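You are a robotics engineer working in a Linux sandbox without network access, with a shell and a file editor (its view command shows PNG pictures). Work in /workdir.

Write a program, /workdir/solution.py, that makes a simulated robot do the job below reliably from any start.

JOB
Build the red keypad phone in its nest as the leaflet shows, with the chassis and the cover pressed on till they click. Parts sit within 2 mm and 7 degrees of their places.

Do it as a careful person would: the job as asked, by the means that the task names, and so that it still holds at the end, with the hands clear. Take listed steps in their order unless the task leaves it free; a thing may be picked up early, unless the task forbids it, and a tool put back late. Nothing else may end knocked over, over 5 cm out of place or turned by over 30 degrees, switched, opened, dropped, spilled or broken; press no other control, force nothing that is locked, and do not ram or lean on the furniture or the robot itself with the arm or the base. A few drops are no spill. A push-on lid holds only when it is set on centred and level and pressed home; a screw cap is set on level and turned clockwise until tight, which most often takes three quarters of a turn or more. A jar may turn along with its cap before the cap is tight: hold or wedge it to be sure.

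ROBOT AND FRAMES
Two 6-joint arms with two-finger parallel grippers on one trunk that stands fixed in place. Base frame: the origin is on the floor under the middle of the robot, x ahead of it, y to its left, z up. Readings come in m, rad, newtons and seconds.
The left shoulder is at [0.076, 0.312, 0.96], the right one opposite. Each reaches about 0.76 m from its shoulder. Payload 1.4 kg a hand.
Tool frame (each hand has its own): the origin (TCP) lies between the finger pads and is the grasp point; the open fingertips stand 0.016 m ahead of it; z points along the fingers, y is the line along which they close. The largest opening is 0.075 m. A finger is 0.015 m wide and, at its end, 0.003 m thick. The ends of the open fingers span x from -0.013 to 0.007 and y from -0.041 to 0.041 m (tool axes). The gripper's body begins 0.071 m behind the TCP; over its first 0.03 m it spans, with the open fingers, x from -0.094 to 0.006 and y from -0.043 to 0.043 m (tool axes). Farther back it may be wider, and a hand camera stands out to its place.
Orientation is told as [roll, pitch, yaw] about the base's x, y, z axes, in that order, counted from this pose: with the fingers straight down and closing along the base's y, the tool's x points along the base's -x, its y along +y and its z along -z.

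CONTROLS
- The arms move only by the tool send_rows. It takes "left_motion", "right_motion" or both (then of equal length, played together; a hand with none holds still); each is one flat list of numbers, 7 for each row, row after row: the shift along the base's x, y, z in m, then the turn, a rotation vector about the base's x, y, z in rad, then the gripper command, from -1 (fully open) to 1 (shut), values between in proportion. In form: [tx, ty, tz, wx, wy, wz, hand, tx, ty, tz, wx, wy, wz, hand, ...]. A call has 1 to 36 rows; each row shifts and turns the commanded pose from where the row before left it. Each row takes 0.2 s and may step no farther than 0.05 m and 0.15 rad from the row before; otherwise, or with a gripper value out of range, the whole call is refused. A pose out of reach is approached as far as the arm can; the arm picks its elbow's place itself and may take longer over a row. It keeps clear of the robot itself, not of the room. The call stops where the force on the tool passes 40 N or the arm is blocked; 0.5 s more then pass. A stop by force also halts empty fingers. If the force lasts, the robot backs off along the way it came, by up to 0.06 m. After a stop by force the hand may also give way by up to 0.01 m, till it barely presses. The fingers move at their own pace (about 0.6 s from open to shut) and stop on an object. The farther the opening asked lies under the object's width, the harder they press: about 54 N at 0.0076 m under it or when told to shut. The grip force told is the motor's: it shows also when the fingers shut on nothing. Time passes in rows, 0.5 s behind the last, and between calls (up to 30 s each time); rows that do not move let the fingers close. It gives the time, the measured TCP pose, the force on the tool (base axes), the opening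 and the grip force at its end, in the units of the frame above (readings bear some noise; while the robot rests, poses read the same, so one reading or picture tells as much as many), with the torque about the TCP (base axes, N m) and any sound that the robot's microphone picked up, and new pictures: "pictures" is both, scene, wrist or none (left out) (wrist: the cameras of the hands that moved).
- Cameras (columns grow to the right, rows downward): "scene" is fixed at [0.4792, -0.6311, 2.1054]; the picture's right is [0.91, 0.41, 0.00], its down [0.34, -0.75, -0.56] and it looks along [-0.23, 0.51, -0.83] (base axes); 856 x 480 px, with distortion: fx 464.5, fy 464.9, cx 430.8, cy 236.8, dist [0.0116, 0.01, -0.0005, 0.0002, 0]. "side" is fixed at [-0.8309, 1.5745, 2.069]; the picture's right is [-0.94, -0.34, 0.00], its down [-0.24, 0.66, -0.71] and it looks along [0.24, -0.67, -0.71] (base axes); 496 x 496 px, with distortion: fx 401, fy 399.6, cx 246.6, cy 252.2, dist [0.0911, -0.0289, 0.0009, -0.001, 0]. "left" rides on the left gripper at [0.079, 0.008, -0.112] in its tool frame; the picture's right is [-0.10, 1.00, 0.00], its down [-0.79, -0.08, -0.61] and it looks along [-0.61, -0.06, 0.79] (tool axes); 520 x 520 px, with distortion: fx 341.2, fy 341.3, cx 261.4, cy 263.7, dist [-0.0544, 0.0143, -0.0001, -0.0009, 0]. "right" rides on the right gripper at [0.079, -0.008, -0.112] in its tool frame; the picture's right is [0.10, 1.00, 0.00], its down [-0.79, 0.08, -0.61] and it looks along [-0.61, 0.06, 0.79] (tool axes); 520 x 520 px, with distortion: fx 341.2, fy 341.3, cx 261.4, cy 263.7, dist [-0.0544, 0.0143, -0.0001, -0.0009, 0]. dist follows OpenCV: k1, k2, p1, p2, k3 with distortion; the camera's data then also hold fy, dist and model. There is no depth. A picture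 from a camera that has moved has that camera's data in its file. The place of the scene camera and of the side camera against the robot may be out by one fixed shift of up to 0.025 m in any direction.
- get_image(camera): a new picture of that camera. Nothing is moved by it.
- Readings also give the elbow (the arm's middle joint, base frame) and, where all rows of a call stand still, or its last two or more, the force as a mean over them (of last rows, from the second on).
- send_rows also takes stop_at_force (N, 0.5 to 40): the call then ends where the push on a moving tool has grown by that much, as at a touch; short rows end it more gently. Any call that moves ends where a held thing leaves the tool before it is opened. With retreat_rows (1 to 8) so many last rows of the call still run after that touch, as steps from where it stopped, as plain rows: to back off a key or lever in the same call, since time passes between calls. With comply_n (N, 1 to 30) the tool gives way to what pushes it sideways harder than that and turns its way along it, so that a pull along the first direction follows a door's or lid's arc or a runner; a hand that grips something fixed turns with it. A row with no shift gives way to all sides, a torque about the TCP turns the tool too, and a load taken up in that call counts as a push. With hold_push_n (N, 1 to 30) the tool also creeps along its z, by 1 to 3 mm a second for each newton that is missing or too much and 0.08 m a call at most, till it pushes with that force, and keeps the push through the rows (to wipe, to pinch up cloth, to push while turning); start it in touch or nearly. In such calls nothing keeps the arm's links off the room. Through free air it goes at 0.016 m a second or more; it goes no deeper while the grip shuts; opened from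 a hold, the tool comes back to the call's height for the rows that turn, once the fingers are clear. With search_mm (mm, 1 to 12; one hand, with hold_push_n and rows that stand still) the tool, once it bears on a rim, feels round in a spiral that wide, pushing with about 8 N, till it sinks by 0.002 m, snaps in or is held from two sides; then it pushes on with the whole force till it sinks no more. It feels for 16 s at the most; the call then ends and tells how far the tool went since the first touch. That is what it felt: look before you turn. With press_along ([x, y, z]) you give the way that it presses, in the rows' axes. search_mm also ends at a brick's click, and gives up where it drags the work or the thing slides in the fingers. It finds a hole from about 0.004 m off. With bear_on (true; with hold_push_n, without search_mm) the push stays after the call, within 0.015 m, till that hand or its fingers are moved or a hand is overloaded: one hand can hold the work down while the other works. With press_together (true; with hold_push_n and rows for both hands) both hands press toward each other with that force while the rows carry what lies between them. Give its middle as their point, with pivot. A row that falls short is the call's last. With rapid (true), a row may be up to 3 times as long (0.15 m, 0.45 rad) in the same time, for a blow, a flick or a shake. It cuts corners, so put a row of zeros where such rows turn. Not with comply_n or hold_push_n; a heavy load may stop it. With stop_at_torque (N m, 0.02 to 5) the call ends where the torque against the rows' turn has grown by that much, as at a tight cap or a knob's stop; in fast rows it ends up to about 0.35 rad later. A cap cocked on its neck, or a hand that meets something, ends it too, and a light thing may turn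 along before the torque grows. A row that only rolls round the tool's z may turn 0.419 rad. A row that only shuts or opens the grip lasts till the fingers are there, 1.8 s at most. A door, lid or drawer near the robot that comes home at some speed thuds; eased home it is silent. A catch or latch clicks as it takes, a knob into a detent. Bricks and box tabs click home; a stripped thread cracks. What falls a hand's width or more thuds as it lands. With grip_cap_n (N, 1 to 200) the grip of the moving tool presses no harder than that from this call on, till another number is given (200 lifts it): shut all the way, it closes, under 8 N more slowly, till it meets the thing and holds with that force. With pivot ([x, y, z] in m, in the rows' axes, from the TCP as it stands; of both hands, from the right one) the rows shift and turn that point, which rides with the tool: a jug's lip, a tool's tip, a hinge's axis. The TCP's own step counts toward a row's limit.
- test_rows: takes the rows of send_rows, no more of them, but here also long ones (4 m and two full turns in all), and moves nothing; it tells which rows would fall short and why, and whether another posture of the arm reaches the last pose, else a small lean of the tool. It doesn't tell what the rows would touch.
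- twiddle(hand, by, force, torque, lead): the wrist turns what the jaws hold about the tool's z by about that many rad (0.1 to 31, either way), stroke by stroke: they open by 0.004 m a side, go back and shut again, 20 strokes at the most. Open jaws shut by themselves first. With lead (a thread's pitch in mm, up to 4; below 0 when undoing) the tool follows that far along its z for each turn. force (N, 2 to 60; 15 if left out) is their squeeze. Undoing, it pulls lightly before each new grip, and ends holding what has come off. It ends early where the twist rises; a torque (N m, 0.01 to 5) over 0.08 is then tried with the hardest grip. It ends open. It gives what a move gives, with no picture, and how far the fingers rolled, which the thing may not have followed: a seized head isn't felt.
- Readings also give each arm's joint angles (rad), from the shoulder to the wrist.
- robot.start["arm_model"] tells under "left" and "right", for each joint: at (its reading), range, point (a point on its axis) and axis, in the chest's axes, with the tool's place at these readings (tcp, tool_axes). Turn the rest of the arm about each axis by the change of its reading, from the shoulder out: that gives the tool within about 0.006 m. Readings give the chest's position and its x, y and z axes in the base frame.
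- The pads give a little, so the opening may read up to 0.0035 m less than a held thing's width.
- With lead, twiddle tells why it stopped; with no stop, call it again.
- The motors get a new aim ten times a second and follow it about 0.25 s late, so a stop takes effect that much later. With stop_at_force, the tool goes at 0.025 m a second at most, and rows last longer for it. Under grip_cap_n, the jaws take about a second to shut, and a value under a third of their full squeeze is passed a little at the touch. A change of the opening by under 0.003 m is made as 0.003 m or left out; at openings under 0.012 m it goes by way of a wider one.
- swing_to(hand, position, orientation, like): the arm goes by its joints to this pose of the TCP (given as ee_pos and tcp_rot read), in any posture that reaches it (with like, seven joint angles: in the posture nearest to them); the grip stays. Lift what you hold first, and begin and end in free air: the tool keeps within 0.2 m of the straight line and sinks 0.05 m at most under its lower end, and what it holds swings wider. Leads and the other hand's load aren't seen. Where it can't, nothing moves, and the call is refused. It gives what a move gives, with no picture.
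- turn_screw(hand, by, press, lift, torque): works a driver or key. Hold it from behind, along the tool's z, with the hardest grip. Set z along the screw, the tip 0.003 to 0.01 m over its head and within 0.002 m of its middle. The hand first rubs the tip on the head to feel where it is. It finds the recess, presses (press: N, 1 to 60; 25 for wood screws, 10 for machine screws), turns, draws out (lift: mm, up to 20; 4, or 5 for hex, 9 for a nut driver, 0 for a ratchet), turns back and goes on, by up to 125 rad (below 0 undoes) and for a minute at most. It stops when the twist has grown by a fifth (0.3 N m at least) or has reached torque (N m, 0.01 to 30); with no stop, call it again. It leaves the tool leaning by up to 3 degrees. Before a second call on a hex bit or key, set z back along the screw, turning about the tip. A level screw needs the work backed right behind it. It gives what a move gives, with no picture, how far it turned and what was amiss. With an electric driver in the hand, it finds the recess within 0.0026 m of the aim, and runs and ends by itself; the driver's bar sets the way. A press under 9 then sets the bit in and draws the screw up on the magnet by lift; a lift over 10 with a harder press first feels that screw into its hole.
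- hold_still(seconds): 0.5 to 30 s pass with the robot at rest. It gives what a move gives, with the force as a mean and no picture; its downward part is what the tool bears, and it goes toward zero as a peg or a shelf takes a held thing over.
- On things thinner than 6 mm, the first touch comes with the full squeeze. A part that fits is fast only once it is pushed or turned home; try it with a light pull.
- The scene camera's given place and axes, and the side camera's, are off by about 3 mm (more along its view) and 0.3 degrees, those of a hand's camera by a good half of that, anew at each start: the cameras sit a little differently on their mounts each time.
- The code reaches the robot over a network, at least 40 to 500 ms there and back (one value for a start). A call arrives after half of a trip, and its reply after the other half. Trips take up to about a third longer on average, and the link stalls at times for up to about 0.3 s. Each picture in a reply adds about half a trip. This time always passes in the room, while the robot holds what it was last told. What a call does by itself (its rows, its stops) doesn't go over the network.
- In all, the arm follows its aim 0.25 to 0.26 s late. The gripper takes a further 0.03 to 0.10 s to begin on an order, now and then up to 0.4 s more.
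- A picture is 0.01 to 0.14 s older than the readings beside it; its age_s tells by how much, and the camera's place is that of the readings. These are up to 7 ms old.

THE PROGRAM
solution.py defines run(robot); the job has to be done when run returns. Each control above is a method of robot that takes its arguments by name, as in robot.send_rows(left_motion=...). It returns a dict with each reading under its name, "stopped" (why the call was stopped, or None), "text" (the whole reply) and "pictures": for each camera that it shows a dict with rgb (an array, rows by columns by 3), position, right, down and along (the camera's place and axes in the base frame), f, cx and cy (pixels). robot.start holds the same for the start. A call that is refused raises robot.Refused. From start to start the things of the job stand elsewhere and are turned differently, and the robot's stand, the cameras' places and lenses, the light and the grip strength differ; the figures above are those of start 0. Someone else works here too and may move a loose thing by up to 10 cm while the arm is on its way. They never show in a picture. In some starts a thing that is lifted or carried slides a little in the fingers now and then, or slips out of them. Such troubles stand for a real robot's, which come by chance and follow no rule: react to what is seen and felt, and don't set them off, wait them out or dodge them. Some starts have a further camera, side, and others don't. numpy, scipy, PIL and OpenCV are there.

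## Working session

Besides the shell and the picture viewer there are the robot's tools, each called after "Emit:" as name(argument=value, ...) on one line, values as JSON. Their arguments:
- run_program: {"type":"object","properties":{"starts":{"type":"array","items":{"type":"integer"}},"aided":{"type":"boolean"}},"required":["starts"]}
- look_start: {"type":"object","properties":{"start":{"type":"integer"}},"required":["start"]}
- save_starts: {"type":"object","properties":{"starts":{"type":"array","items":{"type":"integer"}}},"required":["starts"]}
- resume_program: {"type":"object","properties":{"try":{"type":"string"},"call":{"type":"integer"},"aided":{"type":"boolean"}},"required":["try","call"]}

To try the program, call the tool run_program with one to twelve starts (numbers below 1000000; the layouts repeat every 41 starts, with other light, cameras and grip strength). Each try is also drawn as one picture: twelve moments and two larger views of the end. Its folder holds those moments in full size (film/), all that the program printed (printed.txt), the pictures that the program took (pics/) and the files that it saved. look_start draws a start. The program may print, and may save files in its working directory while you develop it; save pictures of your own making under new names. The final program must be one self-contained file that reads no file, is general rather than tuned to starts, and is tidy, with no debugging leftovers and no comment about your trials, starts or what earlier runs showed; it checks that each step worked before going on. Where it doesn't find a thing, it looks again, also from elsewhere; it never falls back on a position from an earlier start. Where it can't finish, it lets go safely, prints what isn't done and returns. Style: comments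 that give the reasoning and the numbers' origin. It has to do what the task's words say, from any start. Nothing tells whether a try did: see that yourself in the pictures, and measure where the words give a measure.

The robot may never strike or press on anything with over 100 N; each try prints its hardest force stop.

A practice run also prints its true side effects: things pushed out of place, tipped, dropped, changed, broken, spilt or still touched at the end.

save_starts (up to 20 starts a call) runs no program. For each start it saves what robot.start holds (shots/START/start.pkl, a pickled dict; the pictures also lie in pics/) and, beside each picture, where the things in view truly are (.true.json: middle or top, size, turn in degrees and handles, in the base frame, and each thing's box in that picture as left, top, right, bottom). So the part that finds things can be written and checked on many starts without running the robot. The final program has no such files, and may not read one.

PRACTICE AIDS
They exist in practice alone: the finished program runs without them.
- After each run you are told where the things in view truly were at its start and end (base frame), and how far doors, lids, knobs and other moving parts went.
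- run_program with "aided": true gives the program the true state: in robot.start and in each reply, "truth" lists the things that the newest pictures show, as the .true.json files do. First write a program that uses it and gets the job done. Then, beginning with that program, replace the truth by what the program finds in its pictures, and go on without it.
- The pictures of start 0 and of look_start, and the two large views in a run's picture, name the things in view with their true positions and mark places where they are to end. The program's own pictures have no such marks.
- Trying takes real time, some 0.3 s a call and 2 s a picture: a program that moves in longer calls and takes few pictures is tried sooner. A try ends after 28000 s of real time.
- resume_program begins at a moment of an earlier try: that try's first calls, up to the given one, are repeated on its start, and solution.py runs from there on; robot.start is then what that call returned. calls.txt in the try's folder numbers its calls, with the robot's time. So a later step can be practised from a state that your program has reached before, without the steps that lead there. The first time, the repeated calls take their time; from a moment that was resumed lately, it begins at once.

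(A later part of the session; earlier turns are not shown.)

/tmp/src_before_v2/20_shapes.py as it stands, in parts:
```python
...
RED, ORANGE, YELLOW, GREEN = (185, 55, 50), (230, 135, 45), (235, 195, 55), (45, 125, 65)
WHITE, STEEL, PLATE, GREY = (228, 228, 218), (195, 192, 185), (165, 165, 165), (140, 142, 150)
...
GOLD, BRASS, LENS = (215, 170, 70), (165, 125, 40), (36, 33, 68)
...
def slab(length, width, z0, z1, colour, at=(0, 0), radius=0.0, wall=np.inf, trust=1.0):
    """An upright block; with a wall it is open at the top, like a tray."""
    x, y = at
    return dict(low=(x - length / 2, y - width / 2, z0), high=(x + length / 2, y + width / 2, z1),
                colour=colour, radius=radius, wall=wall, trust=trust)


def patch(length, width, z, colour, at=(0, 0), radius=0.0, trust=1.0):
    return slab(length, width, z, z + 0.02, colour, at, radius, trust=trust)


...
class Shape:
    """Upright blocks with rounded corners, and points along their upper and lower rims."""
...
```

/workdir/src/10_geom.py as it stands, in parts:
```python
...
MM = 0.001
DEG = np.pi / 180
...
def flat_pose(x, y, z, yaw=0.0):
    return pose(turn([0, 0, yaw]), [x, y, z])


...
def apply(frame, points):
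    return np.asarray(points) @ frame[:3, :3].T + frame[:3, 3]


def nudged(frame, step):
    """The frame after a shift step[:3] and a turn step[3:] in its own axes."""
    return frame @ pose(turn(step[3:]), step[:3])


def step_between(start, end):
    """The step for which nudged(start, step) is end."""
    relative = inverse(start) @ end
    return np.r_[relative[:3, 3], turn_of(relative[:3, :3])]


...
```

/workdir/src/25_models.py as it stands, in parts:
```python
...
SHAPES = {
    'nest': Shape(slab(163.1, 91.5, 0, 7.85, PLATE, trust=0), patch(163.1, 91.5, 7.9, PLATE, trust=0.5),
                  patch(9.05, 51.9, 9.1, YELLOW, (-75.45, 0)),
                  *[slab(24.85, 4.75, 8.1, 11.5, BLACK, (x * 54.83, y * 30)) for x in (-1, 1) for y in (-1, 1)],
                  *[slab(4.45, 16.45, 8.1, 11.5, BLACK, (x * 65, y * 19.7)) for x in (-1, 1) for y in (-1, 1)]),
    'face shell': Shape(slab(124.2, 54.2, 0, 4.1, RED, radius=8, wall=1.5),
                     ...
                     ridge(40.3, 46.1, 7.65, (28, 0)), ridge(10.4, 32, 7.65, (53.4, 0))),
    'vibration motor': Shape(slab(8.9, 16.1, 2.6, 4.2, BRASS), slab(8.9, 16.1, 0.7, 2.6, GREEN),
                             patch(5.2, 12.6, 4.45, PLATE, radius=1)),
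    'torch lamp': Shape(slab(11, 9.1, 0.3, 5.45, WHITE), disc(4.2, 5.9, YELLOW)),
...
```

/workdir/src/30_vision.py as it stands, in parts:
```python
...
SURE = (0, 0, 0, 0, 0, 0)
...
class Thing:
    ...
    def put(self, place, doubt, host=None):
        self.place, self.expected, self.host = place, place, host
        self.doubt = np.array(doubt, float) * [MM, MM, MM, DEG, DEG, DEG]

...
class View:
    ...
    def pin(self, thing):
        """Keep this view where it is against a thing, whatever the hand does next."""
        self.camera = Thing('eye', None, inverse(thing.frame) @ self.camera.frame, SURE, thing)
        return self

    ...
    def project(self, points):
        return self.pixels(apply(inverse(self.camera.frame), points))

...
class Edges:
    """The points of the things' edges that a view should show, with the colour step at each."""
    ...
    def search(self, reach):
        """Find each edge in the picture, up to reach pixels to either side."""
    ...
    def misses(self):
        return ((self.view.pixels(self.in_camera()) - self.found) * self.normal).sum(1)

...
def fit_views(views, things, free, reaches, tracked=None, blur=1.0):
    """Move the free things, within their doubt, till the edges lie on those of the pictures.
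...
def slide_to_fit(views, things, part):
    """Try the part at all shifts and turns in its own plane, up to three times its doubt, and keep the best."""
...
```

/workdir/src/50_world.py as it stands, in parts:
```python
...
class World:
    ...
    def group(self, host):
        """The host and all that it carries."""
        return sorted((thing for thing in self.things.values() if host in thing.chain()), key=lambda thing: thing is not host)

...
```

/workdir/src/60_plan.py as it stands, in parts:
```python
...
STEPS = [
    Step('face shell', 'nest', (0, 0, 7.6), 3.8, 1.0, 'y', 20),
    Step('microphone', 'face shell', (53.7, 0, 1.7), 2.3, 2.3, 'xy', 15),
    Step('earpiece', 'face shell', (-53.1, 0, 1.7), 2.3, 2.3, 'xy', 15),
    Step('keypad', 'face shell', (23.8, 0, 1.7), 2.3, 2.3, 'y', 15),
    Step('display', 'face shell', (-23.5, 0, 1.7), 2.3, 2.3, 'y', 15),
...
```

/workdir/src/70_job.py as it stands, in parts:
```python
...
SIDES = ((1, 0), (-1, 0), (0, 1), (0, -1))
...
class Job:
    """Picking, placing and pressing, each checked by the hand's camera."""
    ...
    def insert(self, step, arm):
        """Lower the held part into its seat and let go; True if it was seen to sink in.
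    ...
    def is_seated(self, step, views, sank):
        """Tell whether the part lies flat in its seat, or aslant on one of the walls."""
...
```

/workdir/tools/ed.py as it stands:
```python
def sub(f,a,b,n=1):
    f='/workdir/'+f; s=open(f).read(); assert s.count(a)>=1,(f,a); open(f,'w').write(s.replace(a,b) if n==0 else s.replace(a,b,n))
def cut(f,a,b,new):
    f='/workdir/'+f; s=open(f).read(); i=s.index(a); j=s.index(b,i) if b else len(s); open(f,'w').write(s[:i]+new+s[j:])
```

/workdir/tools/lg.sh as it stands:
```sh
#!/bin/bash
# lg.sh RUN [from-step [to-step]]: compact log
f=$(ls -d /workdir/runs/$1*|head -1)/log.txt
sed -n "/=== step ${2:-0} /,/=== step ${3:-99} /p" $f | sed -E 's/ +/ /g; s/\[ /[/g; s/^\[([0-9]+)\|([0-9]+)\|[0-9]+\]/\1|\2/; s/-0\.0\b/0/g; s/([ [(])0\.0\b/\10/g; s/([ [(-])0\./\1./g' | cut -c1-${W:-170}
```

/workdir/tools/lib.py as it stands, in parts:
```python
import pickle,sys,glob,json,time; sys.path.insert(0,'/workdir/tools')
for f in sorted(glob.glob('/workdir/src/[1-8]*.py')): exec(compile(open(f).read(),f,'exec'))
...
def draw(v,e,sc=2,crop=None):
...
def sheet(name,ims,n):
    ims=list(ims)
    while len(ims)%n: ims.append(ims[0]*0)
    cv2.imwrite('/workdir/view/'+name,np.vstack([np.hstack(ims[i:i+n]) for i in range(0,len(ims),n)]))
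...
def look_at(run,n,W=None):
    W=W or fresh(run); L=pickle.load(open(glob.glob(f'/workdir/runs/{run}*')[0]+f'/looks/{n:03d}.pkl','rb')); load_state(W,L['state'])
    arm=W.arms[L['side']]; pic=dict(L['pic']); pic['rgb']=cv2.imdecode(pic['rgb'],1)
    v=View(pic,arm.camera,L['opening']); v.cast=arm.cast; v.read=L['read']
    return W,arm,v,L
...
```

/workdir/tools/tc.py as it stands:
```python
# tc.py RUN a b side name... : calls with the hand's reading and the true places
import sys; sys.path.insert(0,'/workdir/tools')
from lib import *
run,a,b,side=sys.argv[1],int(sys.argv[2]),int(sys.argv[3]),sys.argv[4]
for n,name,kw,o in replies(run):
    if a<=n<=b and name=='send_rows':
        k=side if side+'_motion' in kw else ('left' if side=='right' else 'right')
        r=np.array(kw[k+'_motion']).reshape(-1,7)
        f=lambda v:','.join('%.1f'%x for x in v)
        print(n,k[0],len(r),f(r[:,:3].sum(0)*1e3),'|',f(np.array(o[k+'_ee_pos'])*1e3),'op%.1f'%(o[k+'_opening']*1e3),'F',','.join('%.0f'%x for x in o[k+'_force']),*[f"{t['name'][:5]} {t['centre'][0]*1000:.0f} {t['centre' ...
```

View /workdir/view/p.png

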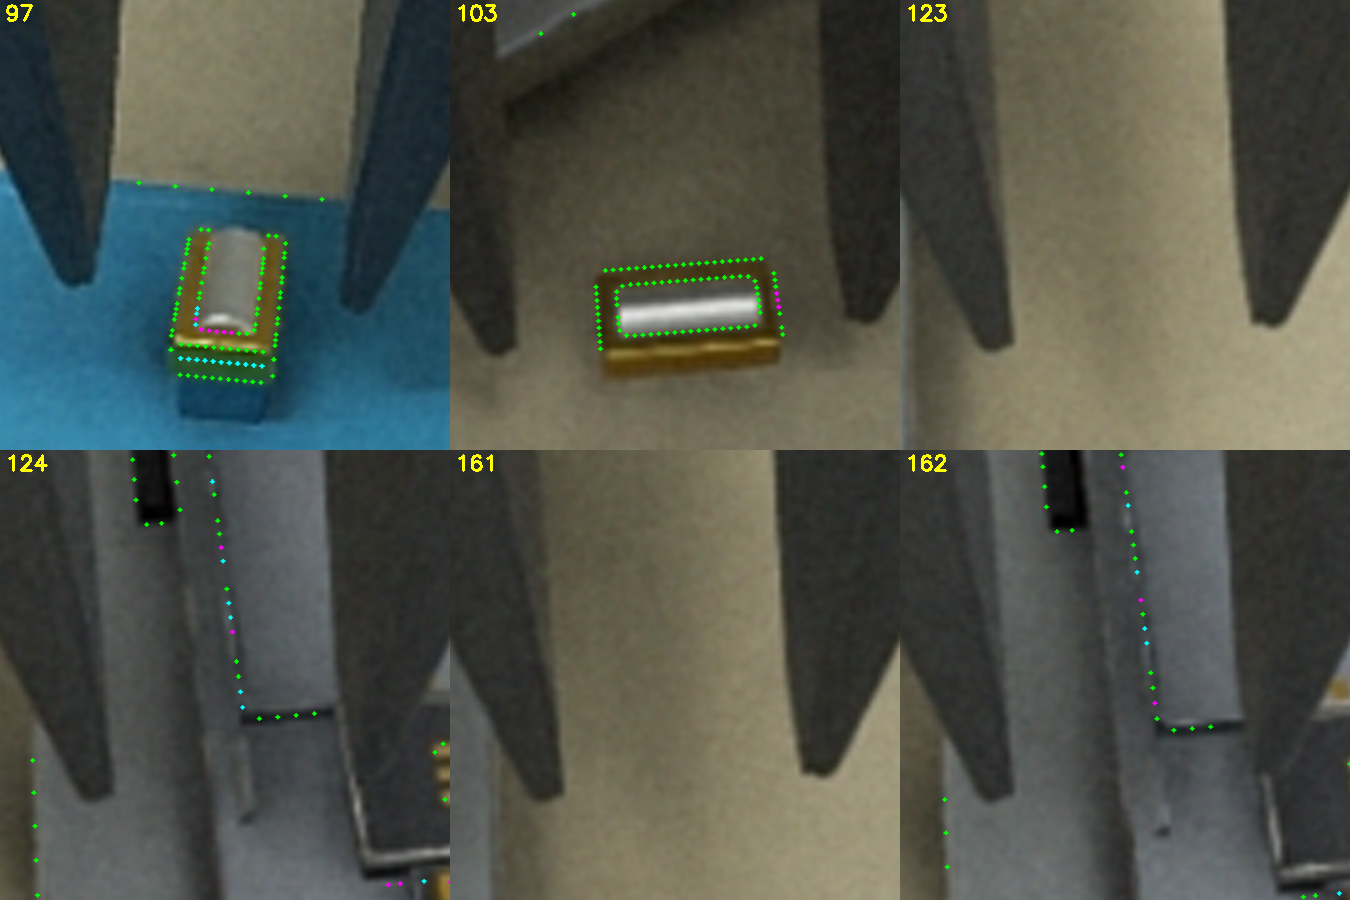

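```bash
cd /workdir && cat > tools/pv.py <<'EOF'
# pv.py PART [-c half] [-s scale] [-n cols] [-r] [-e] RUN:look ... : crops centred on a part; -e draws the model at its seat
import sys; sys.path.insert(0,'/workdir/tools')
from lib import *
a=sys.argv[1:]; o=dict(c=30,s=5,n=4)
for k in o:
    if '-'+k in a: i=a.index('-'+k); o[k]=int(a[i+1]); del a[i:i+2]
ims=[]
for x in [x for x in a[1:] if x[0]!='-']:
    run,n=x.split(':'); W,arm,v,L=look_at(run,int(n)); p=W[a[0]]
    if '-e' in a:
        st=[s for s in STEPS if s.part==a[0]][0]; p.put(flat_pose(*np.array(st.seat)*MM),SURE,W[st.host])
    e=None
    if '-r' not in a: e=Edges(v,W.known+[p]*(p not in W.known),[p]); e.search(2)
    u=np.clip(v.project(apply(p.frame,[0,0,p.shape.high[0,2]])).astype(int),o['c'],520-o['c'])
    im=draw(v,e,o['s'],(u[0]-o['c'],u[1]-o['c'],u[0]+o['c'],u[1]+o['c'])); cv2.putText(im,x[-8:],(3,14),0,.5,(0,255,255),1); ims.append(im)
sheet('p.png',ims,min(o['n'],len(ims)))
EOF
python tools/pv.py 'vibration motor' -r -c 32 -s 5 040_start89:123 040_start89:124 040_start112:124 040_start112:125 040_start83:97 040_start83:98 040_start89:97 040_start82:91 040_start82:103 040_start89:108 040_start84:78 040_start121:92
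```

```text
(no output)
```

View /workdir/view/p.png

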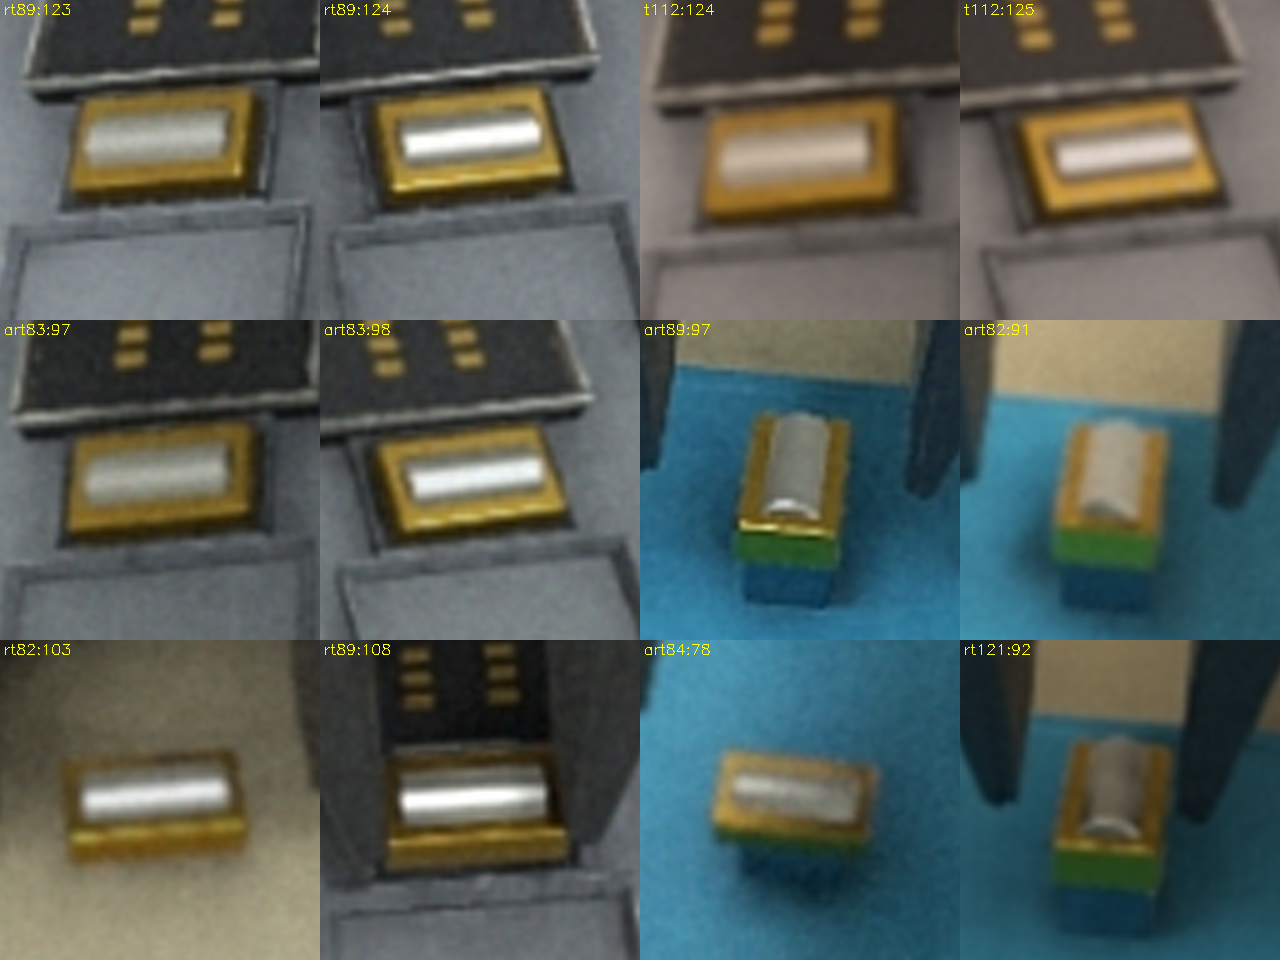

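```bash
cd /workdir && ls tools; for f in tools/cal*.py tools/m*.py; do echo "## $f"; head -5 $f | cut -c1-160; done 2>/dev/null | head -40; cat tools/u1.py | head -30
```

```text
a1.py
a2.py
a3.py
a4.py
a5.py
a6.py
a7.py
agree.py
b1.py
b2.py
b3.py
ba.pkl
ba.py
boot.py
c1.pkl
c1.py
c2.py
c3.py
c4.py
c5.py
c6.py
c7.py
c8.py
crops.py
d1.py
d2.py
d3.py
d4.py
dev.py
e1.py
e2.py
ed.py
explib.py
fing.pkl
fing.py
j1.py
j2.py
j3.py
k1.py
k2.pkl
k2.py
k3.py
k4.py
k5.py
k6.py
k7.py
kin.py
lg.sh
lib.py
looks.py
m1.py
m2.py
m3.py
nests.pkl
nests.py
plot.py
pv.py
q.py
r1.py
r2.py
r3.py
r4.py
r5.py
refine.py
t1.py
t2.py
t3.py
tc.py
th.py
u1.py
u2.py
u3.pkl
u3.py
v1.py
w1.py
w2.py
w3.py
w4.py
## tools/cal*.py
## tools/m1.py
import lib; from lib import *
run=sys.argv[1]; a,b=int(sys.argv[2]),int(sys.argv[3])
W=fresh(run); R=replies(run)
aims={s:W.arms[s].read for s in W.arms}; last={}
np.set_printoptions(precision=1,suppress=True,linewidth=220,floatmode='fixed')
## tools/m2.py
import lib; from lib import *
np.set_printoptions(precision=1,suppress=True,linewidth=220,floatmode='fixed')
for run in sys.argv[1:]:
  W=fresh(run); R=replies(run)
  aims={s:W.arms[s].read for s in W.arms}; last={}
## tools/m3.py
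import lib; from lib import *
np.set_printoptions(precision=1,suppress=True,linewidth=220,floatmode='fixed')
run=sys.argv[1]; a,b=int(sys.argv[2]),int(sys.argv[3])
for n,name,kw,o in replies(run):
    if a<=n<=b and name=='send_rows':
import lib; from lib import *
run,a,b=sys.argv[1],int(sys.argv[2]),int(sys.argv[3]); side=sys.argv[4] if len(sys.argv)>4 else 'right'
calls=[pickle.load(open(glob.glob(f'/workdir/runs/{run}*')[0]+f'/looks/{n:03d}.pkl','rb'))['calls'] for n in (a,b)]
np.set_printoptions(precision=1)
for n,name,kw,o in replies(run):
    if calls[0]<=n<=calls[1] and name=='send_rows':
        r=np.array(kw[side+'_motion']).reshape(-1,7)
        print(n,len(r),r[:,:3].sum(0)*1e3,'pos',np.array(o[side+'_ee_pos'])*1e3,'F',np.array(o[side+'_force']),'op %.1f'%(o[side+'_opening']*1e3))
```

```bash
cd /workdir && cat > tools/s1.py <<'EOF'
# offline is_seated: s1.py PART run-prefix...
import sys; sys.path.insert(0,'/workdir/tools')
import lib; from lib import *
import re
FOOT={'face shell':8,'main board':14,'chassis':13,'test card':22,'battery cover':20}
def events(part,prefixes,word='rest'):
    for f in sorted(sum([glob.glob(f'/workdir/runs/{a}*/log.txt') for a in prefixes],[])):
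        step=None
        for l in open(f):
            m=re.search(r'=== step (\d+) (.*)',l)
            if m: step=m.group(2); i=int(m.group(1))
            m=re.match(r'\[\d+\|(\d+)\S*\] '+word+r' .*?(T\[(\S+) (\S+) (\S+) y(\S+) t(\d+)\])?$',l.strip())
            if m and step==part:
                ok=m.group(2) and int(m.group(7))==0 and int(m.group(5))==FOOT.get(step,9 if i<6 else 19)
                yield f.split('/')[-2]+'/',int(m.group(1)),ok,m.group(2)
def pair(run,n,part):
    W,arm,v,L=look_at(run,n-1); v.pin(W[part].host); W,arm,v2,L=look_at(run,n,W); v2.pin(W[part].host); return W,[v,v2]
if __name__=='__main__':
    part=sys.argv[1]; st=[s for s in STEPS if s.part==part][0]
    for run,n,ok,T in events(part,sys.argv[2:]):
        W,views=pair(run,n,part); j=Job.__new__(Job); j.world=W; out=[]
        lib.note=lambda *a: out.append(a)
        try: r=j.is_seated(st,views,False)
        except Lost: r='lost'
        a=out[-1]; print(run[4:],n,'ok' if ok else 'NOT',r,*[np.round(x,1) if not isinstance(x,str) else x for x in a[1:]],T)
EOF
cat > tools/s2.py <<'EOF'
# refit the motor's model
import sys; sys.path.insert(0,'/workdir/tools')
from s1 import *
part='vibration motor'; st=[s for s in STEPS if s.part==part][0]
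data=[]
seen=set()
for run,n,ok,T in events(part,['038','040']):
    if ok and run not in seen:
        seen.add(run); W,views=pair(run,n,part); data.append((W,views,flat_pose(*np.array(st.seat)*MM),W[st.host]))
for run,n,ok,T in list(events(part,['040'],'pick'))[::4]:
    if 'start82' in run and n>104: continue
    W,arm,v,L=look_at(run,n); data.append((W,[v],W[part].place,W[part].host))
print(len(data))
def model(p): return Shape(slab(p[0],p[1],p[2],p[3],BRASS),slab(p[4],p[5],p[3],p[6],STEEL,radius=0)) if MODE else Shape(slab(p[0],p[1],p[2],p[3],BRASS),patch(p[4],p[5],p[6],STEEL,radius=p[7]))
def score(shape,show=False):
    s=[];xy=[]
    for W,views,place,host in data:
        t=W[part]; t.shape=shape; t.put(place,(1,1,0,0,0,3),host)
        f=fit_views(views,W.known,[t],(3.01,2),[t],0.6)
        s.append(np.mean([(e.weight*np.exp(-0.5*(e.misses()/0.6)**2)).sum()/e.trust.sum() for e in f] or 0)); xy.append(step_between(place,t.place)[:2]/MM)
    if show: print(np.round(s,2),np.mean(xy[:len(seen)],0),np.std(xy[:len(seen)],0))
    return np.mean(s)
print('old',score(SHAPES[part],True))
for MODE,p in ((0,[8.9,16.1,0.5,4.2,5.0,12.6,4.9,0.5]),):
    p=np.array(p); best=score(model(p))
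    for d in (0.3,0.3,0.15):
        for i in range(len(p)):
            for sg in (1,-1):
                while True:
                    q=p.copy(); q[i]+=sg*d
                    if q[i]<0 or q[6]<q[3]: break
                    s=score(model(q))
                    if s>best+0.002: best,p=s,q
                    else: break
        print(MODE,p.round(2),round(best,3),flush=True)
    score(model(p),True)
EOF
time python tools/s2.py
```

```text
Traceback (most recent call last):
  File "/workdir/tools/s2.py", line 9, in <module>
    seen.add(run); W,views=pair(run,n,part); data.append((W,views,flat_pose(*np.array(st.seat)*MM),W[st.host]))
                           ~~~~^^^^^^^^^^^^
  File "/workdir/tools/s1.py", line 17, in pair
    W,arm,v,L=look_at(run,n-1); v.pin(W[part].host); W,arm,v2,L=look_at(run,n,W); v2.pin(W[part].host); return W,[v,v2]
              ~~~~~~~^^^^^^^^^
  File "/workdir/tools/lib.py", line 35, in look_at
    W=W or fresh(run); L=pickle.load(open(glob.glob(f'/workdir/runs/{run}*')[0]+f'/looks/{n:03d}.pkl','rb')); load_state(W,L['state'])
           ~~~~~^^^^^
  File "/workdir/tools/lib.py", line 32, in fresh
    def fresh(run): return World(Fake(pickle.load(open(glob.glob(f'/workdir/runs/{run}*')[0]+'/start.pkl','rb'))))
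                                                  ~~~~^^^^^^^^^^^^^^^^^^^^^^^^^^^^^^^^^^^^^^^^^^^^^^^^^^^^^^^^^
FileNotFoundError: [Errno 2] No such file or directory: '/workdir/runs/038_start48/looks/start.pkl'

real	0m0.857s
user	0m0.957s
sys	0m0.089s
```

```bash
cd /workdir && sed -i "s|f.split('/')\[-2\]+'/'|f.split('/')[-2]|" tools/s1.py && time python tools/s2.py
```

```text
27
[0.48 0.71 0.7  0.77 0.69 0.63 0.72 0.48 0.7  0.55 0.67 0.47 0.86 0.72 0.82 0.56 0.7  0.63 0.66 0.63 0.44 0.76 0.66 0.61 0.75 0.84 0.63] [0.07 0.02] [0.38 0.16]
old 0.6606988221003157
0 [ 8.9 16.1  0.5  4.2  5.  12.6  4.9  0.8] 0.683
0 [ 8.9 16.1  0.5  4.2  5.  12.6  4.9  0.8] 0.683
0 [ 8.9  16.1   0.65  4.35  5.15 12.6   4.9   0.8 ] 0.698
[0.53 0.75 0.77 0.74 0.7  0.63 0.76 0.55 0.74 0.64 0.69 0.51 0.76 0.81 0.79 0.56 0.69 0.66 0.82 0.75 0.5  0.78 0.61 0.78 0.75 0.86 0.72] [0.05 0.04] [0.33 0.18]
real	1m32.109s
user	1m30.495s
sys	0m1.751s
```

```bash
cd /workdir && PYTHONPATH=tools python - <<'EOF'
from ed import *
sub('src/25_models.py',"""Shape(slab(8.9, 16.1, 2.6, 4.2, BRASS), slab(8.9, 16.1, 0.7, 2.6, GREEN),
                             patch(5.2, 12.6, 4.45, PLATE, radius=1)),""","""Shape(slab(8.9, 16.1, 0.65, 4.35, BRASS), patch(5.15, 12.6, 4.9, STEEL, radius=0.8)),""")
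EOF
python tools/pv.py 'vibration motor' -e -c 32 -s 5 040_start89:123 040_start89:124 040_start112:124 040_start112:125 040_start83:97 040_start83:98 040_start90:145 040_start90:146; python tools/s1.py 'vibration motor' 038 040 | cut -c1-150
```

```text
start48 123 ok False [-0.5 -0.5  1.8 -7.7 -3.2 -3.1] lift 3.1 [6.3 6.2 6.1 6.4 6.6] 0.7  T[434 28 19 y-89 t0]
start54 116 ok True [ 0.  -0.2  0.1 -2.9 -2.4  1.5] lift 0.6 [8.2 5.7 5.9 6.9 6.3] 0.8  T[434 -23 19 y-90 t0]
start102 126 ok True [-0.4 -0.3  0.2  0.2 -2.  -0. ] lift 0.3 [8.  5.3 6.2 7.1 7.6] 0.7  T[384 -73 19 y-90 t0]
start107 123 ok True [ 0.4  0.1  0.2 -0.8 -4.7  0.2] lift 0.6 [8.4 7.6 5.8 7.7 7.9] 0.7  T[434 -22 19 y-91 t0]
start112 125 ok False [-0.4 -0.3  1.5 -6.2  0.4 -1.4] lift 2.3 [7.4 7.6 5.9 7.1 7.9] 0.7  T[434 78 19 y-89 t0]
start117 138 ok True [ 0.2  0.3  0.4 -0.7 -4.8 -0.8] lift 0.8 [7.1 4.  6.  6.4 6.7] 0.6  T[384 27 19 y-91 t0]
start121 107 ok True [ 0.8  0.1  0.3 -0.5 -1.7  0.5] lift 0.4 [8.4 5.  5.3 7.8 7.7] 0.7  T[485 77 19 y-90 t0]
start82 171 ok True [ 0.3  0.1  0.5 -1.2 -3.7 -0.5] lift 0.9 [5.9 5.3 4.8 5.6 5.6] 0.7  T[485 78 19 y-90 t0]
start82 175 ok True [ 0.6  0.2  0.5 -1.6 -1.9 -0.7] lift 0.8 [5.9 4.8 5.1 5.3 5.1] 0.7  T[485 77 19 y-90 t0]
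start82 179 ok False [  0.4   0.4   1.1  -0.9 -21.5  -1. ] lift 2.8 [5.  6.6 5.1 4.3 4.6] 0.6  T[485 77 19 y-90 t0]
start83 98 ok False [-0.4  0.7  1.3  5.8  0.6  3.1] lift 2.1 [7.8 5.9 7.8 7.9 7.8] 0.7  T[434 128 19 y-89 t0]
start84 86 ok True [-0.3 -0.1  0.2 -0.2 -1.9  0.1] lift 0.3 [7.3 4.3 6.2 6.6 6.4] 0.7  T[384 28 19 y-90 t0]
start89 120 ok True [ 0.2 -0.1  0.3 -2.5  1.4 -1.3] lift 0.7 [7.4 6.9 7.3 7.3 7.2] 0.7  T[434 27 19 y-89 t0]
start89 124 ok False [-0.1 -0.6  1.4 -4.9  0.3 -1.5] lift 2.1 [7.5 6.9 7.3 7.3 7.7] 0.7  T[434 27 19 y-89 t0]
start89 128 ok False [ 0.2 -0.1  1.7 -0.2 -4.4  0.7] lift 2.0 [7.1 7.2 6.7 7.2 7.2] 0.7  T[434 27 19 y-90 t0]
start89 158 ok True [ 0.  -0.   0.3 -2.3  1.7 -1.8] lift 0.7 [7.5 3.8 7.4 6.9 7.2] 0.7  T[434 28 19 y-90 t0]
start89 162 ok False [-0.7  0.3  1.3  1.7  4.8  0.7] lift 1.9 [7.3 5.3 7.7 7.3 7.3] 0.7  T[434 28 19 y-90 t0]
start90 143 ok False [  0.9   0.    1.1  -0.8 -13.1   0.5] lift 2.2 [5.5 6.  4.5 4.7 5.1] 0.5  T[384 -72 19 y-89 t0]
start90 147 ok True [ 0.7 -0.3  0.2  0.7 -0.3  0.1] lift 0.3 [8.5 6.  4.  8.2 8.4] 0.7  T[384 -73 19 y-90 t0]
```

View /workdir/view/p.png

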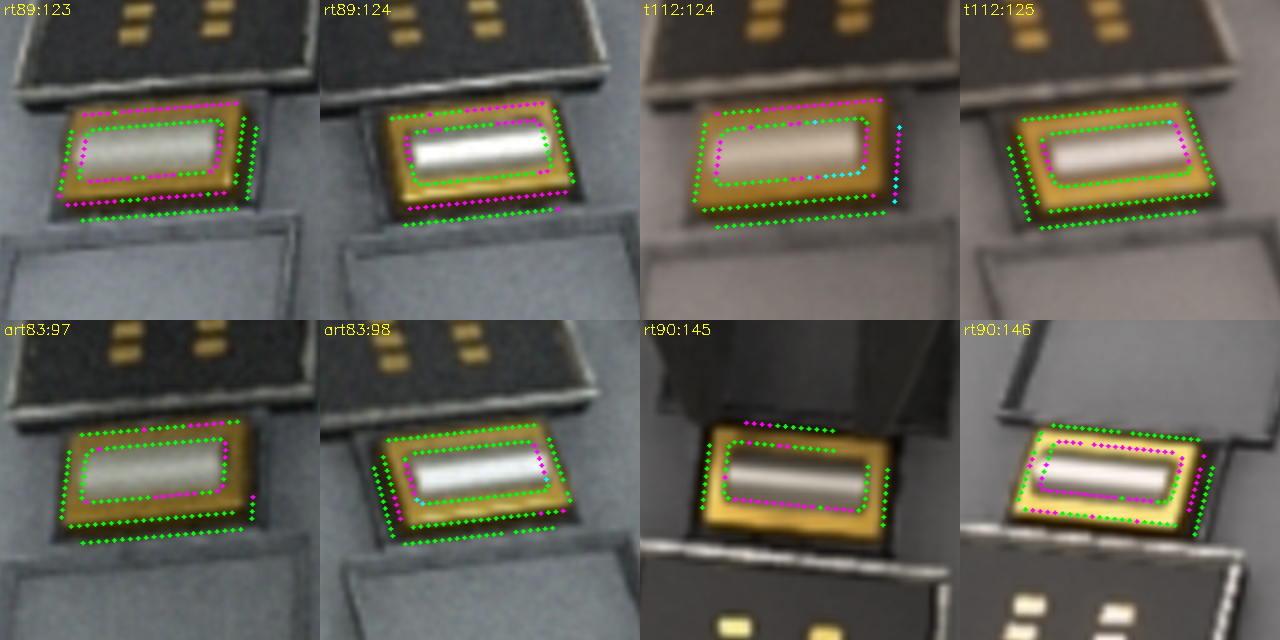

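```bash
cd /workdir && cat > tools/s3.py <<'EOF'
import sys; sys.path.insert(0,'/workdir/tools')
from s1 import *
def trial(W,views,st,dz,dt):
    part=W[st.part]; seat=flat_pose(*np.array(st.seat)*MM); size,wall=part.shape.size[:2],st.wall*MM
    ways=[seat]+[nudged(seat,np.r_[1.3*MM*np.array(s),wall/2,np.arcsin(wall/size[::-1]*[s[1],-s[0]]),0]) for s in SIDES]
    out=[]
    for k,way in enumerate(ways):
        part.put(way,(0.5 if k==0 else 1,0.5 if k==0 else 1,dz,*(dt*MM/size[::-1]/DEG),3),part.host)
        slide_to_fit(views,W.known,part)
        f=fit_views(views,W.known,[part],(3.01,2.5,2),[part],0.6)
        out.append((np.mean([(e.weight*np.exp(-0.5*(e.misses()/0.6)**2)).sum()/e.trust.sum() for e in f] or 0),np.abs(step_between(seat,part.place)[:2]).max()/MM))
    return out
for st in STEPS:
    if len(sys.argv)>3 and st.part not in sys.argv[3:]: continue
    g=[];b=[]
    for run,n,ok,T in events(st.part,['038','040']):
        W,views=pair(run,n,st.part); o=trial(W,views,st,float(sys.argv[1]),float(sys.argv[2])); d=o[0][0]-max(x[0] for x in o[1:])
        (g if ok else b).append((d,o[0][0],o[0][1],run[9:]+':'+str(n),T))
    print(st.part,'| ok margin',*[f'{x[0]:.2f}' for x in sorted(g)[:6]],'share',*[f'{x:.2f}' for x in sorted(x[1] for x in g)[:2]],'aside',f'{max(x[2] for x in g):.1f}',f'n{len(g)} | NOT',*[f'{x[0]:.2f}/{x[1]:.2f}/{x[2]:.1f}({x[3]} {x[4].split()[-1][:-1]})' for x in b],flush=True)
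EOF
time python tools/s3.py 0.1 0.15
```

```text
face shell | ok margin -0.25 -0.19 -0.19 -0.15 -0.04 0.04 share 0.31 0.35 aside 0.6 n19 | NOT
microphone | ok margin 0.05 0.07 0.09 0.10 0.10 0.10 share 0.71 0.71 aside 0.6 n18 | NOT -0.10/0.34/1.0(98:32 t18)
earpiece | ok margin 0.03 0.04 0.07 0.08 0.11 0.12 share 0.72 0.72 aside 0.6 n17 | NOT -0.33/0.43/0.1(48:48 t16) -0.21/0.53/0.3(89:39 t16) -0.21/0.52/0.4(98:47 t17)
keypad | ok margin 0.14 0.17 0.20 0.22 0.23 0.23 share 0.55 0.81 aside 0.5 n15 | NOT
display | ok margin 0.04 0.05 0.07 0.07 0.11 0.13 share 0.74 0.80 aside 0.4 n15 | NOT
main board | ok margin 0.02 0.09 0.14 0.15 0.16 0.17 share 0.55 0.70 aside 0.7 n15 | NOT
chassis | ok margin 0.00 0.01 0.03 0.05 0.07 0.09 share 0.33 0.34 aside 1.1 n13 | NOT -0.05/0.42/1.2(54:90 t2) -0.08/0.34/1.8(102:99 t1) -0.07/0.34/1.6(102:103 t1) -0.19/0.28/0.6(117:104 t2) -0.09/0.41/1.2(117:108 t2) -0.08/0.43/0.9(117:112 t2) 0.10/0.52/0.9(82:86 t2) -0.15/0.21/0.8(95:110 t1) -0.14/0.25/1.0(95:114 t1) -0.10/0.28/0.9(95:118 t1) -0.03/0.24/1.2(95:130 t3) -0.03/0.09/1.0(95:134 t12) -0.14/0.27/1.0(95:153 t2)
vibration motor | ok margin -0.06 -0.05 -0.03 -0.02 -0.01 0.00 share 0.48 0.52 aside 0.6 n19 | NOT
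torch lamp | ok margin 0.10 0.10 0.24 0.24 0.24 0.30 share 0.71 0.83 aside 1.0 n11 | NOT -0.37/0.53/0.7(54:127 t15)
camera | ok margin -0.01 -0.01 0.01 0.02 0.03 0.04 share 0.50 0.53 aside 0.9 n10 | NOT 0.00/0.51/0.3(112:162 t12)
aerial | ok margin 0.03 0.03 0.04 0.05 0.07 0.07 share 0.79 0.80 aside 0.9 n11 | NOT
loudspeaker | ok margin 0.10 0.11 0.11 0.11 0.12 0.13 share 0.57 0.64 aside 1.0 n11 | NOT
test card | ok margin -0.19 -0.14 -0.12 -0.06 -0.05 -0.05 share 0.55 0.56 aside 1.4 n17 | NOT -0.06/0.74/0.2(102:181 t6) -0.25/0.49/0.8(107:178 t6)
small battery | ok margin -0.07 -0.07 -0.04 -0.01 0.04 0.08 share 0.67 0.67 aside 0.9 n9 | NOT -0.15/0.61/1.6(121:215 t4)
battery cover | ok margin 0.03 0.03 0.09 0.13 0.13 0.15 share 0.32 0.58 aside 1.3 n7 | NOT -0.00/0.53/0.4(121:234 t1)
real	7m49.750s
user	7m34.447s
sys	0m15.154s
```

```bash
cd /workdir && python tools/pv.py chassis -c 165 -s 2 -n 2 040_start107:110 040_start107:113 040_start83:80 040_start95:110
```

```text
(no output)
```

View /workdir/view/p.png

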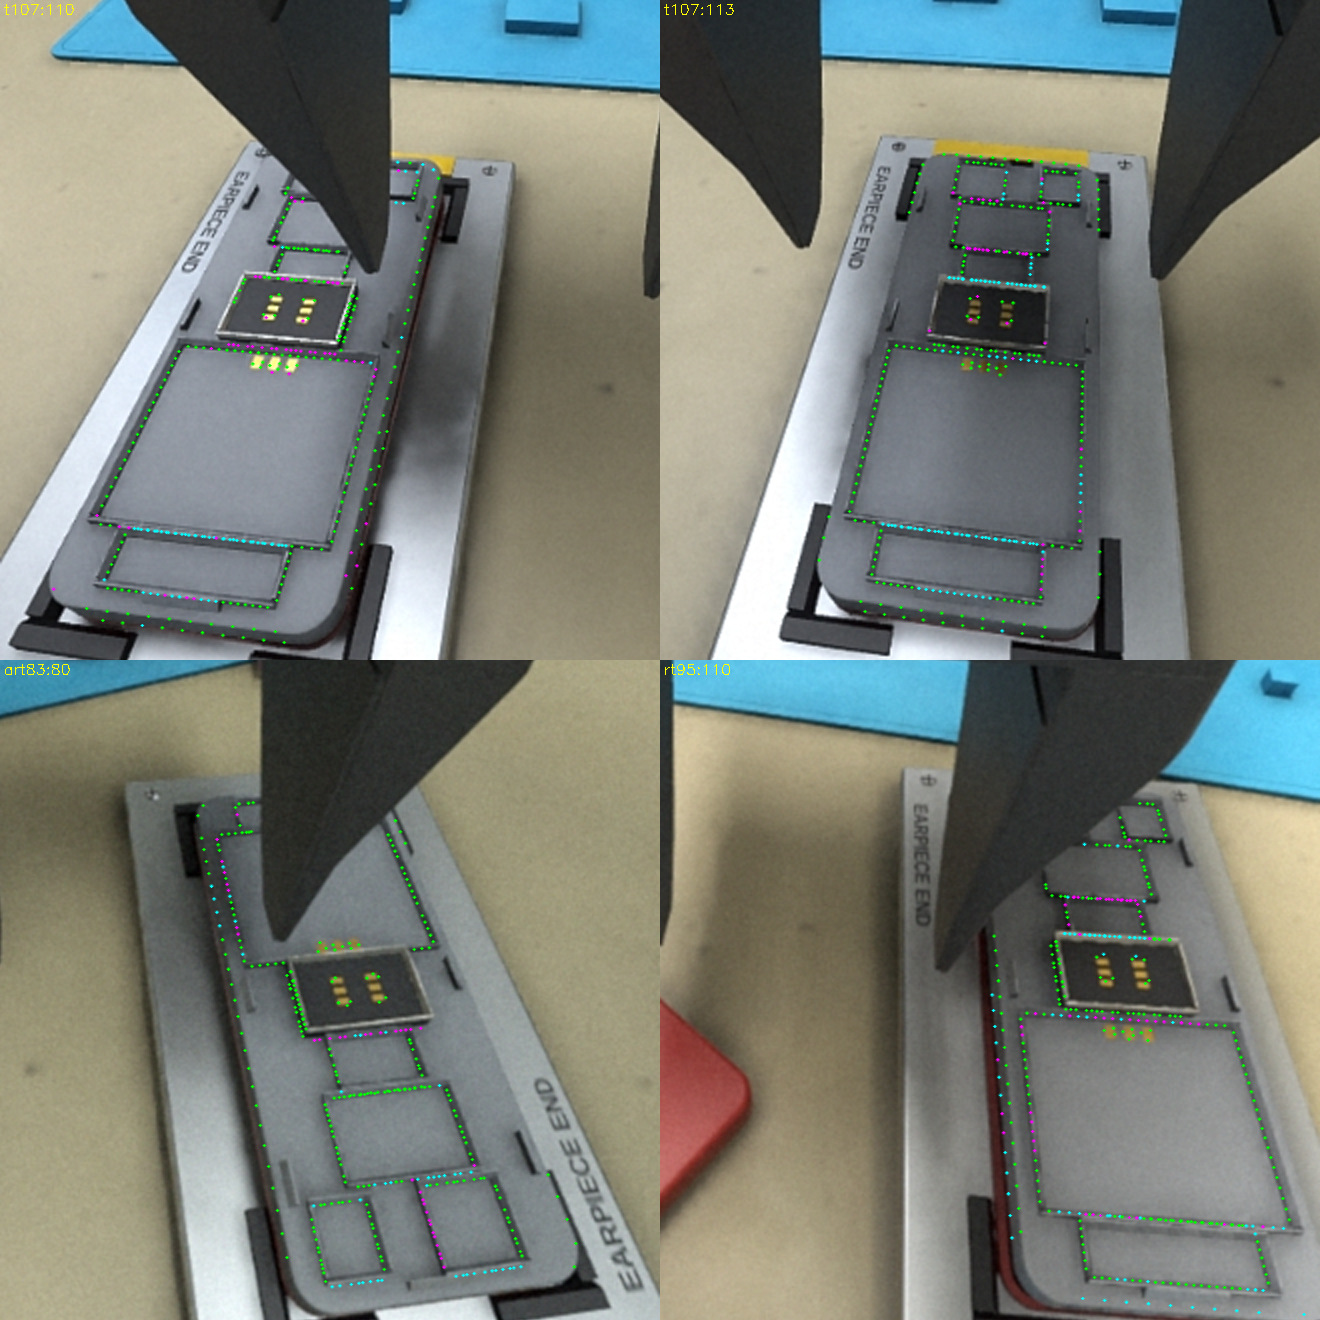

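```bash
cd /workdir && python tools/tc.py 040_start95 398 421 right chassis 'main board' | cut -c1-150; python tools/tc.py 040_start117 408 430 right chassis 'main board' | cut -c1-150 | awk 'NR%2==0'; W=100 tools/lg.sh 040_start117 6 7 | grep -E 'down|slide|rest|ramp|snap' | sed -E 's/slid \[[^]]*\]//' | head -24
```

```text
398 r 23 31.7,355.8,36.7 | 435.6,-31.8,796.3 op53.6 F 1,0,-0 main  434 -39 14-17 y-90 t0; chass 434 -39 34-48 y-90 t1;
399 r 5 0.5,2.1,-15.1 | 436.1,-31.2,780.0 op53.6 F 0,-0,0 main  434 -39 14-17 y-90 t0; chass 435 -40 17-32 y-90 t1;
400 r 1 -0.3,-0.4,0.1 | 436.0,-33.3,779.2 op53.6 F -6,-5,1 main  434 -39 14-17 y-90 t0; chass 435 -40 17-31 y-90 t1;
401 r 1 -0.2,0.5,0.4 | 435.7,-31.3,779.3 op53.6 F -1,-2,-0 main  434 -39 14-17 y-90 t0; chass 435 -40 17-31 y-90 t1;
402 r 1 -0.1,-0.3,0.4 | 435.7,-31.3,779.3 op53.6 F -1,-1,0 main  434 -39 14-17 y-90 t0; chass 435 -40 17-31 y-90 t1;
403 r 1 -0.1,-0.3,0.4 | 435.7,-31.8,779.8 op53.6 F -1,-1,-2 main  434 -39 14-17 y-90 t0; chass 435 -40 17-31 y-90 t1;
404 r 1 0.0,0.0,0.0 | 435.7,-31.4,779.5 op53.6 F -1,-1,-0 main  434 -39 14-17 y-90 t0; chass 435 -40 17-31 y-90 t1;
405 r 1 -0.6,-0.1,0.6 | 435.6,-31.1,779.7 op53.6 F 5,3,-1 main  434 -39 14-17 y-90 t0; chass 435 -40 16-31 y-90 t1;
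406 r 1 -0.5,-0.2,0.5 | 435.2,-31.4,779.3 op53.6 F 2,0,-0 main  434 -39 14-17 y-90 t0; chass 435 -40 16-31 y-90 t1;
407 r 1 -0.4,-0.1,0.7 | 433.1,-32.2,780.1 op53.6 F -6,-6,0 main  434 -39 14-17 y-90 t0; chass 433 -41 17-32 y-90 t2;
408 r 1 0.5,0.2,0.4 | 435.3,-31.9,781.5 op53.6 F 1,1,-2 main  434 -39 14-17 y-90 t0; chass 434 -40 18-34 y-90 t2;
409 r 1 -0.4,0.1,-0.2 | 434.8,-30.9,781.7 op53.6 F 1,0,1 main  434 -39 14-17 y-90 t0; chass 434 -40 18-34 y-90 t2;
410 r 1 -0.2,-0.3,-0.3 | 434.7,-31.2,781.5 op53.6 F 0,1,0 main  434 -39 14-17 y-90 t0; chass 434 -40 18-34 y-90 t2;
411 r 1 0.0,0.0,0.0 | 434.7,-31.2,781.4 op53.6 F -1,1,-0 main  434 -39 14-17 y-90 t0; chass 434 -40 18-34 y-90 t2;
412 r 4 -1.5,-3.1,-9.8 | 434.0,-33.0,776.6 op53.6 F 1,1,2 main  434 -39 13-23 y-90 t4; chass 433 -41 14-28 y-90 t1;
413 r 1 2.4,1.0,1.7 | 434.3,-33.1,776.8 op53.6 F -2,-0,1 main  434 -39 13-23 y-90 t4; chass 433 -41 14-28 y-90 t1;
414 r 1 0.8,1.0,-0.3 | 434.2,-31.0,776.5 op53.6 F -7,-5,1 main  435 -38 13-23 y-90 t4; chass 434 -39 14-28 y-90 t1;
415 r 1 2.2,-2.3,-1.1 | 437.2,-32.7,776.7 op53.6 F 0,2,0 main  436 -38 13-23 y-90 t4; chass 435 -39 14-28 y-90 t1;
416 r 1 -2.9,4.1,3.9 | 436.5,-30.8,777.2 op53.6 F 6,5,-0 main  436 -38 13-23 y-90 t4; chass 435 -39 14-28 y-90 t1;
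417 r 1 -2.8,-3.4,-2.2 | 435.6,-32.3,776.2 op53.6 F -4,-4,1 main  436 -38 13-23 y-90 t3; chass 435 -39 14-28 y-90 t1;
418 r 1 0.0,0.0,0.0 | 435.5,-31.7,776.3 op53.6 F -1,-0,-0 main  436 -38 13-23 y-90 t3; chass 435 -39 14-28 y-90 t1;
419 r 1 3.9,2.8,3.7 | 436.0,-31.1,777.1 op53.6 F -1,-2,0 main  436 -38 13-23 y-90 t4; chass 435 -39 14-28 y-90 t1;
420 r 3 0.0,0.0,0.0 | 435.7,-31.7,775.7 op59.5 F 2,0,-1 main  436 -38 14-23 y-90 t3; chass 435 -39 15-28 y-90 t1;
421 r 6 1.1,0.9,21.7 | 435.7,-31.8,792.5 op59.5 F 1,0,-2 main  436 -38 14-23 y-90 t3; chass 435 -39 15-28 y-90 t1;
409 l 6 0.0,0.0,0.0 | 244.1,-30.3,765.5 op53.5 F -0,0,1 main  384 10 14-17 y-90 t0; chass 260 -5 0-12 y-32 t0;
411 l 7 -2.9,1.5,-21.2 | 376.2,-10.7,783.5 op53.5 F 3,-3,-0 main  384 10 14-17 y-90 t0; chass 385 11 19-33 y-90 t1;
413 l 1 0.0,-0.5,-0.1 | 375.8,-10.7,783.4 op53.5 F -0,0,-0 main  384 10 14-17 y-90 t0; chass 385 11 19-33 y-90 t1;
415 l 1 0.1,-0.2,-0.2 | 375.3,-11.2,782.8 op53.5 F -1,1,-0 main  384 10 14-17 y-90 t0; chass 385 11 19-33 y-90 t1;
417 l 1 -0.4,0.4,0.1 | 374.6,-10.8,780.8 op53.5 F -2,1,0 main  384 10 14-17 y-90 t0; chass 384 11 17-31 y-90 t1;
419 l 1 0.3,-0.2,0.4 | 375.1,-11.4,781.9 op53.5 F -1,0,0 main  384 10 14-17 y-90 t0; chass 384 11 18-32 y-90 t1;
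421 l 1 0.0,-0.3,0.8 | 375.4,-11.5,780.3 op53.5 F 0,-0,-0 main  384 10 14-17 y-90 t0; chass 385 11 16-30 y-90 t1;
423 l 1 0.1,-0.3,0.7 | 375.6,-12.7,782.3 op53.5 F 2,-2,-1 main  384 10 14-17 y-90 t0; chass 385 10 18-31 y-90 t1;
425 l 1 0.0,0.0,0.0 | 376.0,-12.1,782.4 op53.5 F 1,-0,0 main  384 10 14-17 y-90 t0; chass 385 10 18-31 y-90 t1;
427 l 2 -0.2,-2.6,9.4 | 375.1,-13.8,783.6 op53.5 F 3,-2,-3 main  384 10 14-17 y-90 t0; chass 386 10 18-32 y-90 t1;
429 l 1 -0.5,0.5,-0.2 | 374.8,-13.6,782.8 op53.5 F 2,-2,-1 main  384 10 14-17 y-90 t0; chass 385 10 18-32 y-90 t1;
426|100 down [.3 3.1 4.4 .6 0 .1]  (.64 243) T[387 10 16 y-90 t1]
433|102 down [.4 .7 1.5 .3 -.1 -.3]  (.62 241) T[385 10 14 y-90 t1]
438|104 rest [-.3 .5 2.0 -.7 .6 -.4] lift 2.46 [6.9 5.2 6.2 5.9 5.9] .95 T[385 10 12 y-91 t2]
447|106 ramp [-1 0] left [-.5 -.2 .1] T[385 10 12 y-91 t2]
464|108 rest [.5 .1 1.6 -1.0 .7 -.1] lift 2.31 [7.8 5.5 5.9 6.1 6.3] .96 T[384 9 12 y-90 t2]
478|110 ramp [0 -1] left [-.1 .6 -.5] T[384 9 12 y-90 t2]
488|112 rest [.4 .1 1.6 -1.6 .8 -.2] lift 2.70 [8.1 5.6 6.5 6.3 6.5] .96 T[384 9 12 y-90 t2]
507|119 down [2.1 2.5 3.4 .4 -.3 0]  (.63 230) T[387 8 15 y-90 t1]
522|121 down [0 .2 2.9 .1 -.2 -.2]  (.62 231) T[384 10 15 y-90 t0]
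527|123 rest [.2 -1.0 1.6 -2.2 -.5 .4] lift 2.71 [5.2 4.9 4.5 4.5 5.4] .95 T[383 10 13 y-90 t0]
541|125 ramp [0 -1] left [-.3 .1 -.6] T[383 10 13 y-90 t0]
553|127 rest [.3 -1.0 1.0 -1.3 -.2 .2] lift 1.49 [6.8 6.4 6.0 6.0 6.2] .96 T[383 10 13 y-90 t0]
562|128 reply: heard: snap
```

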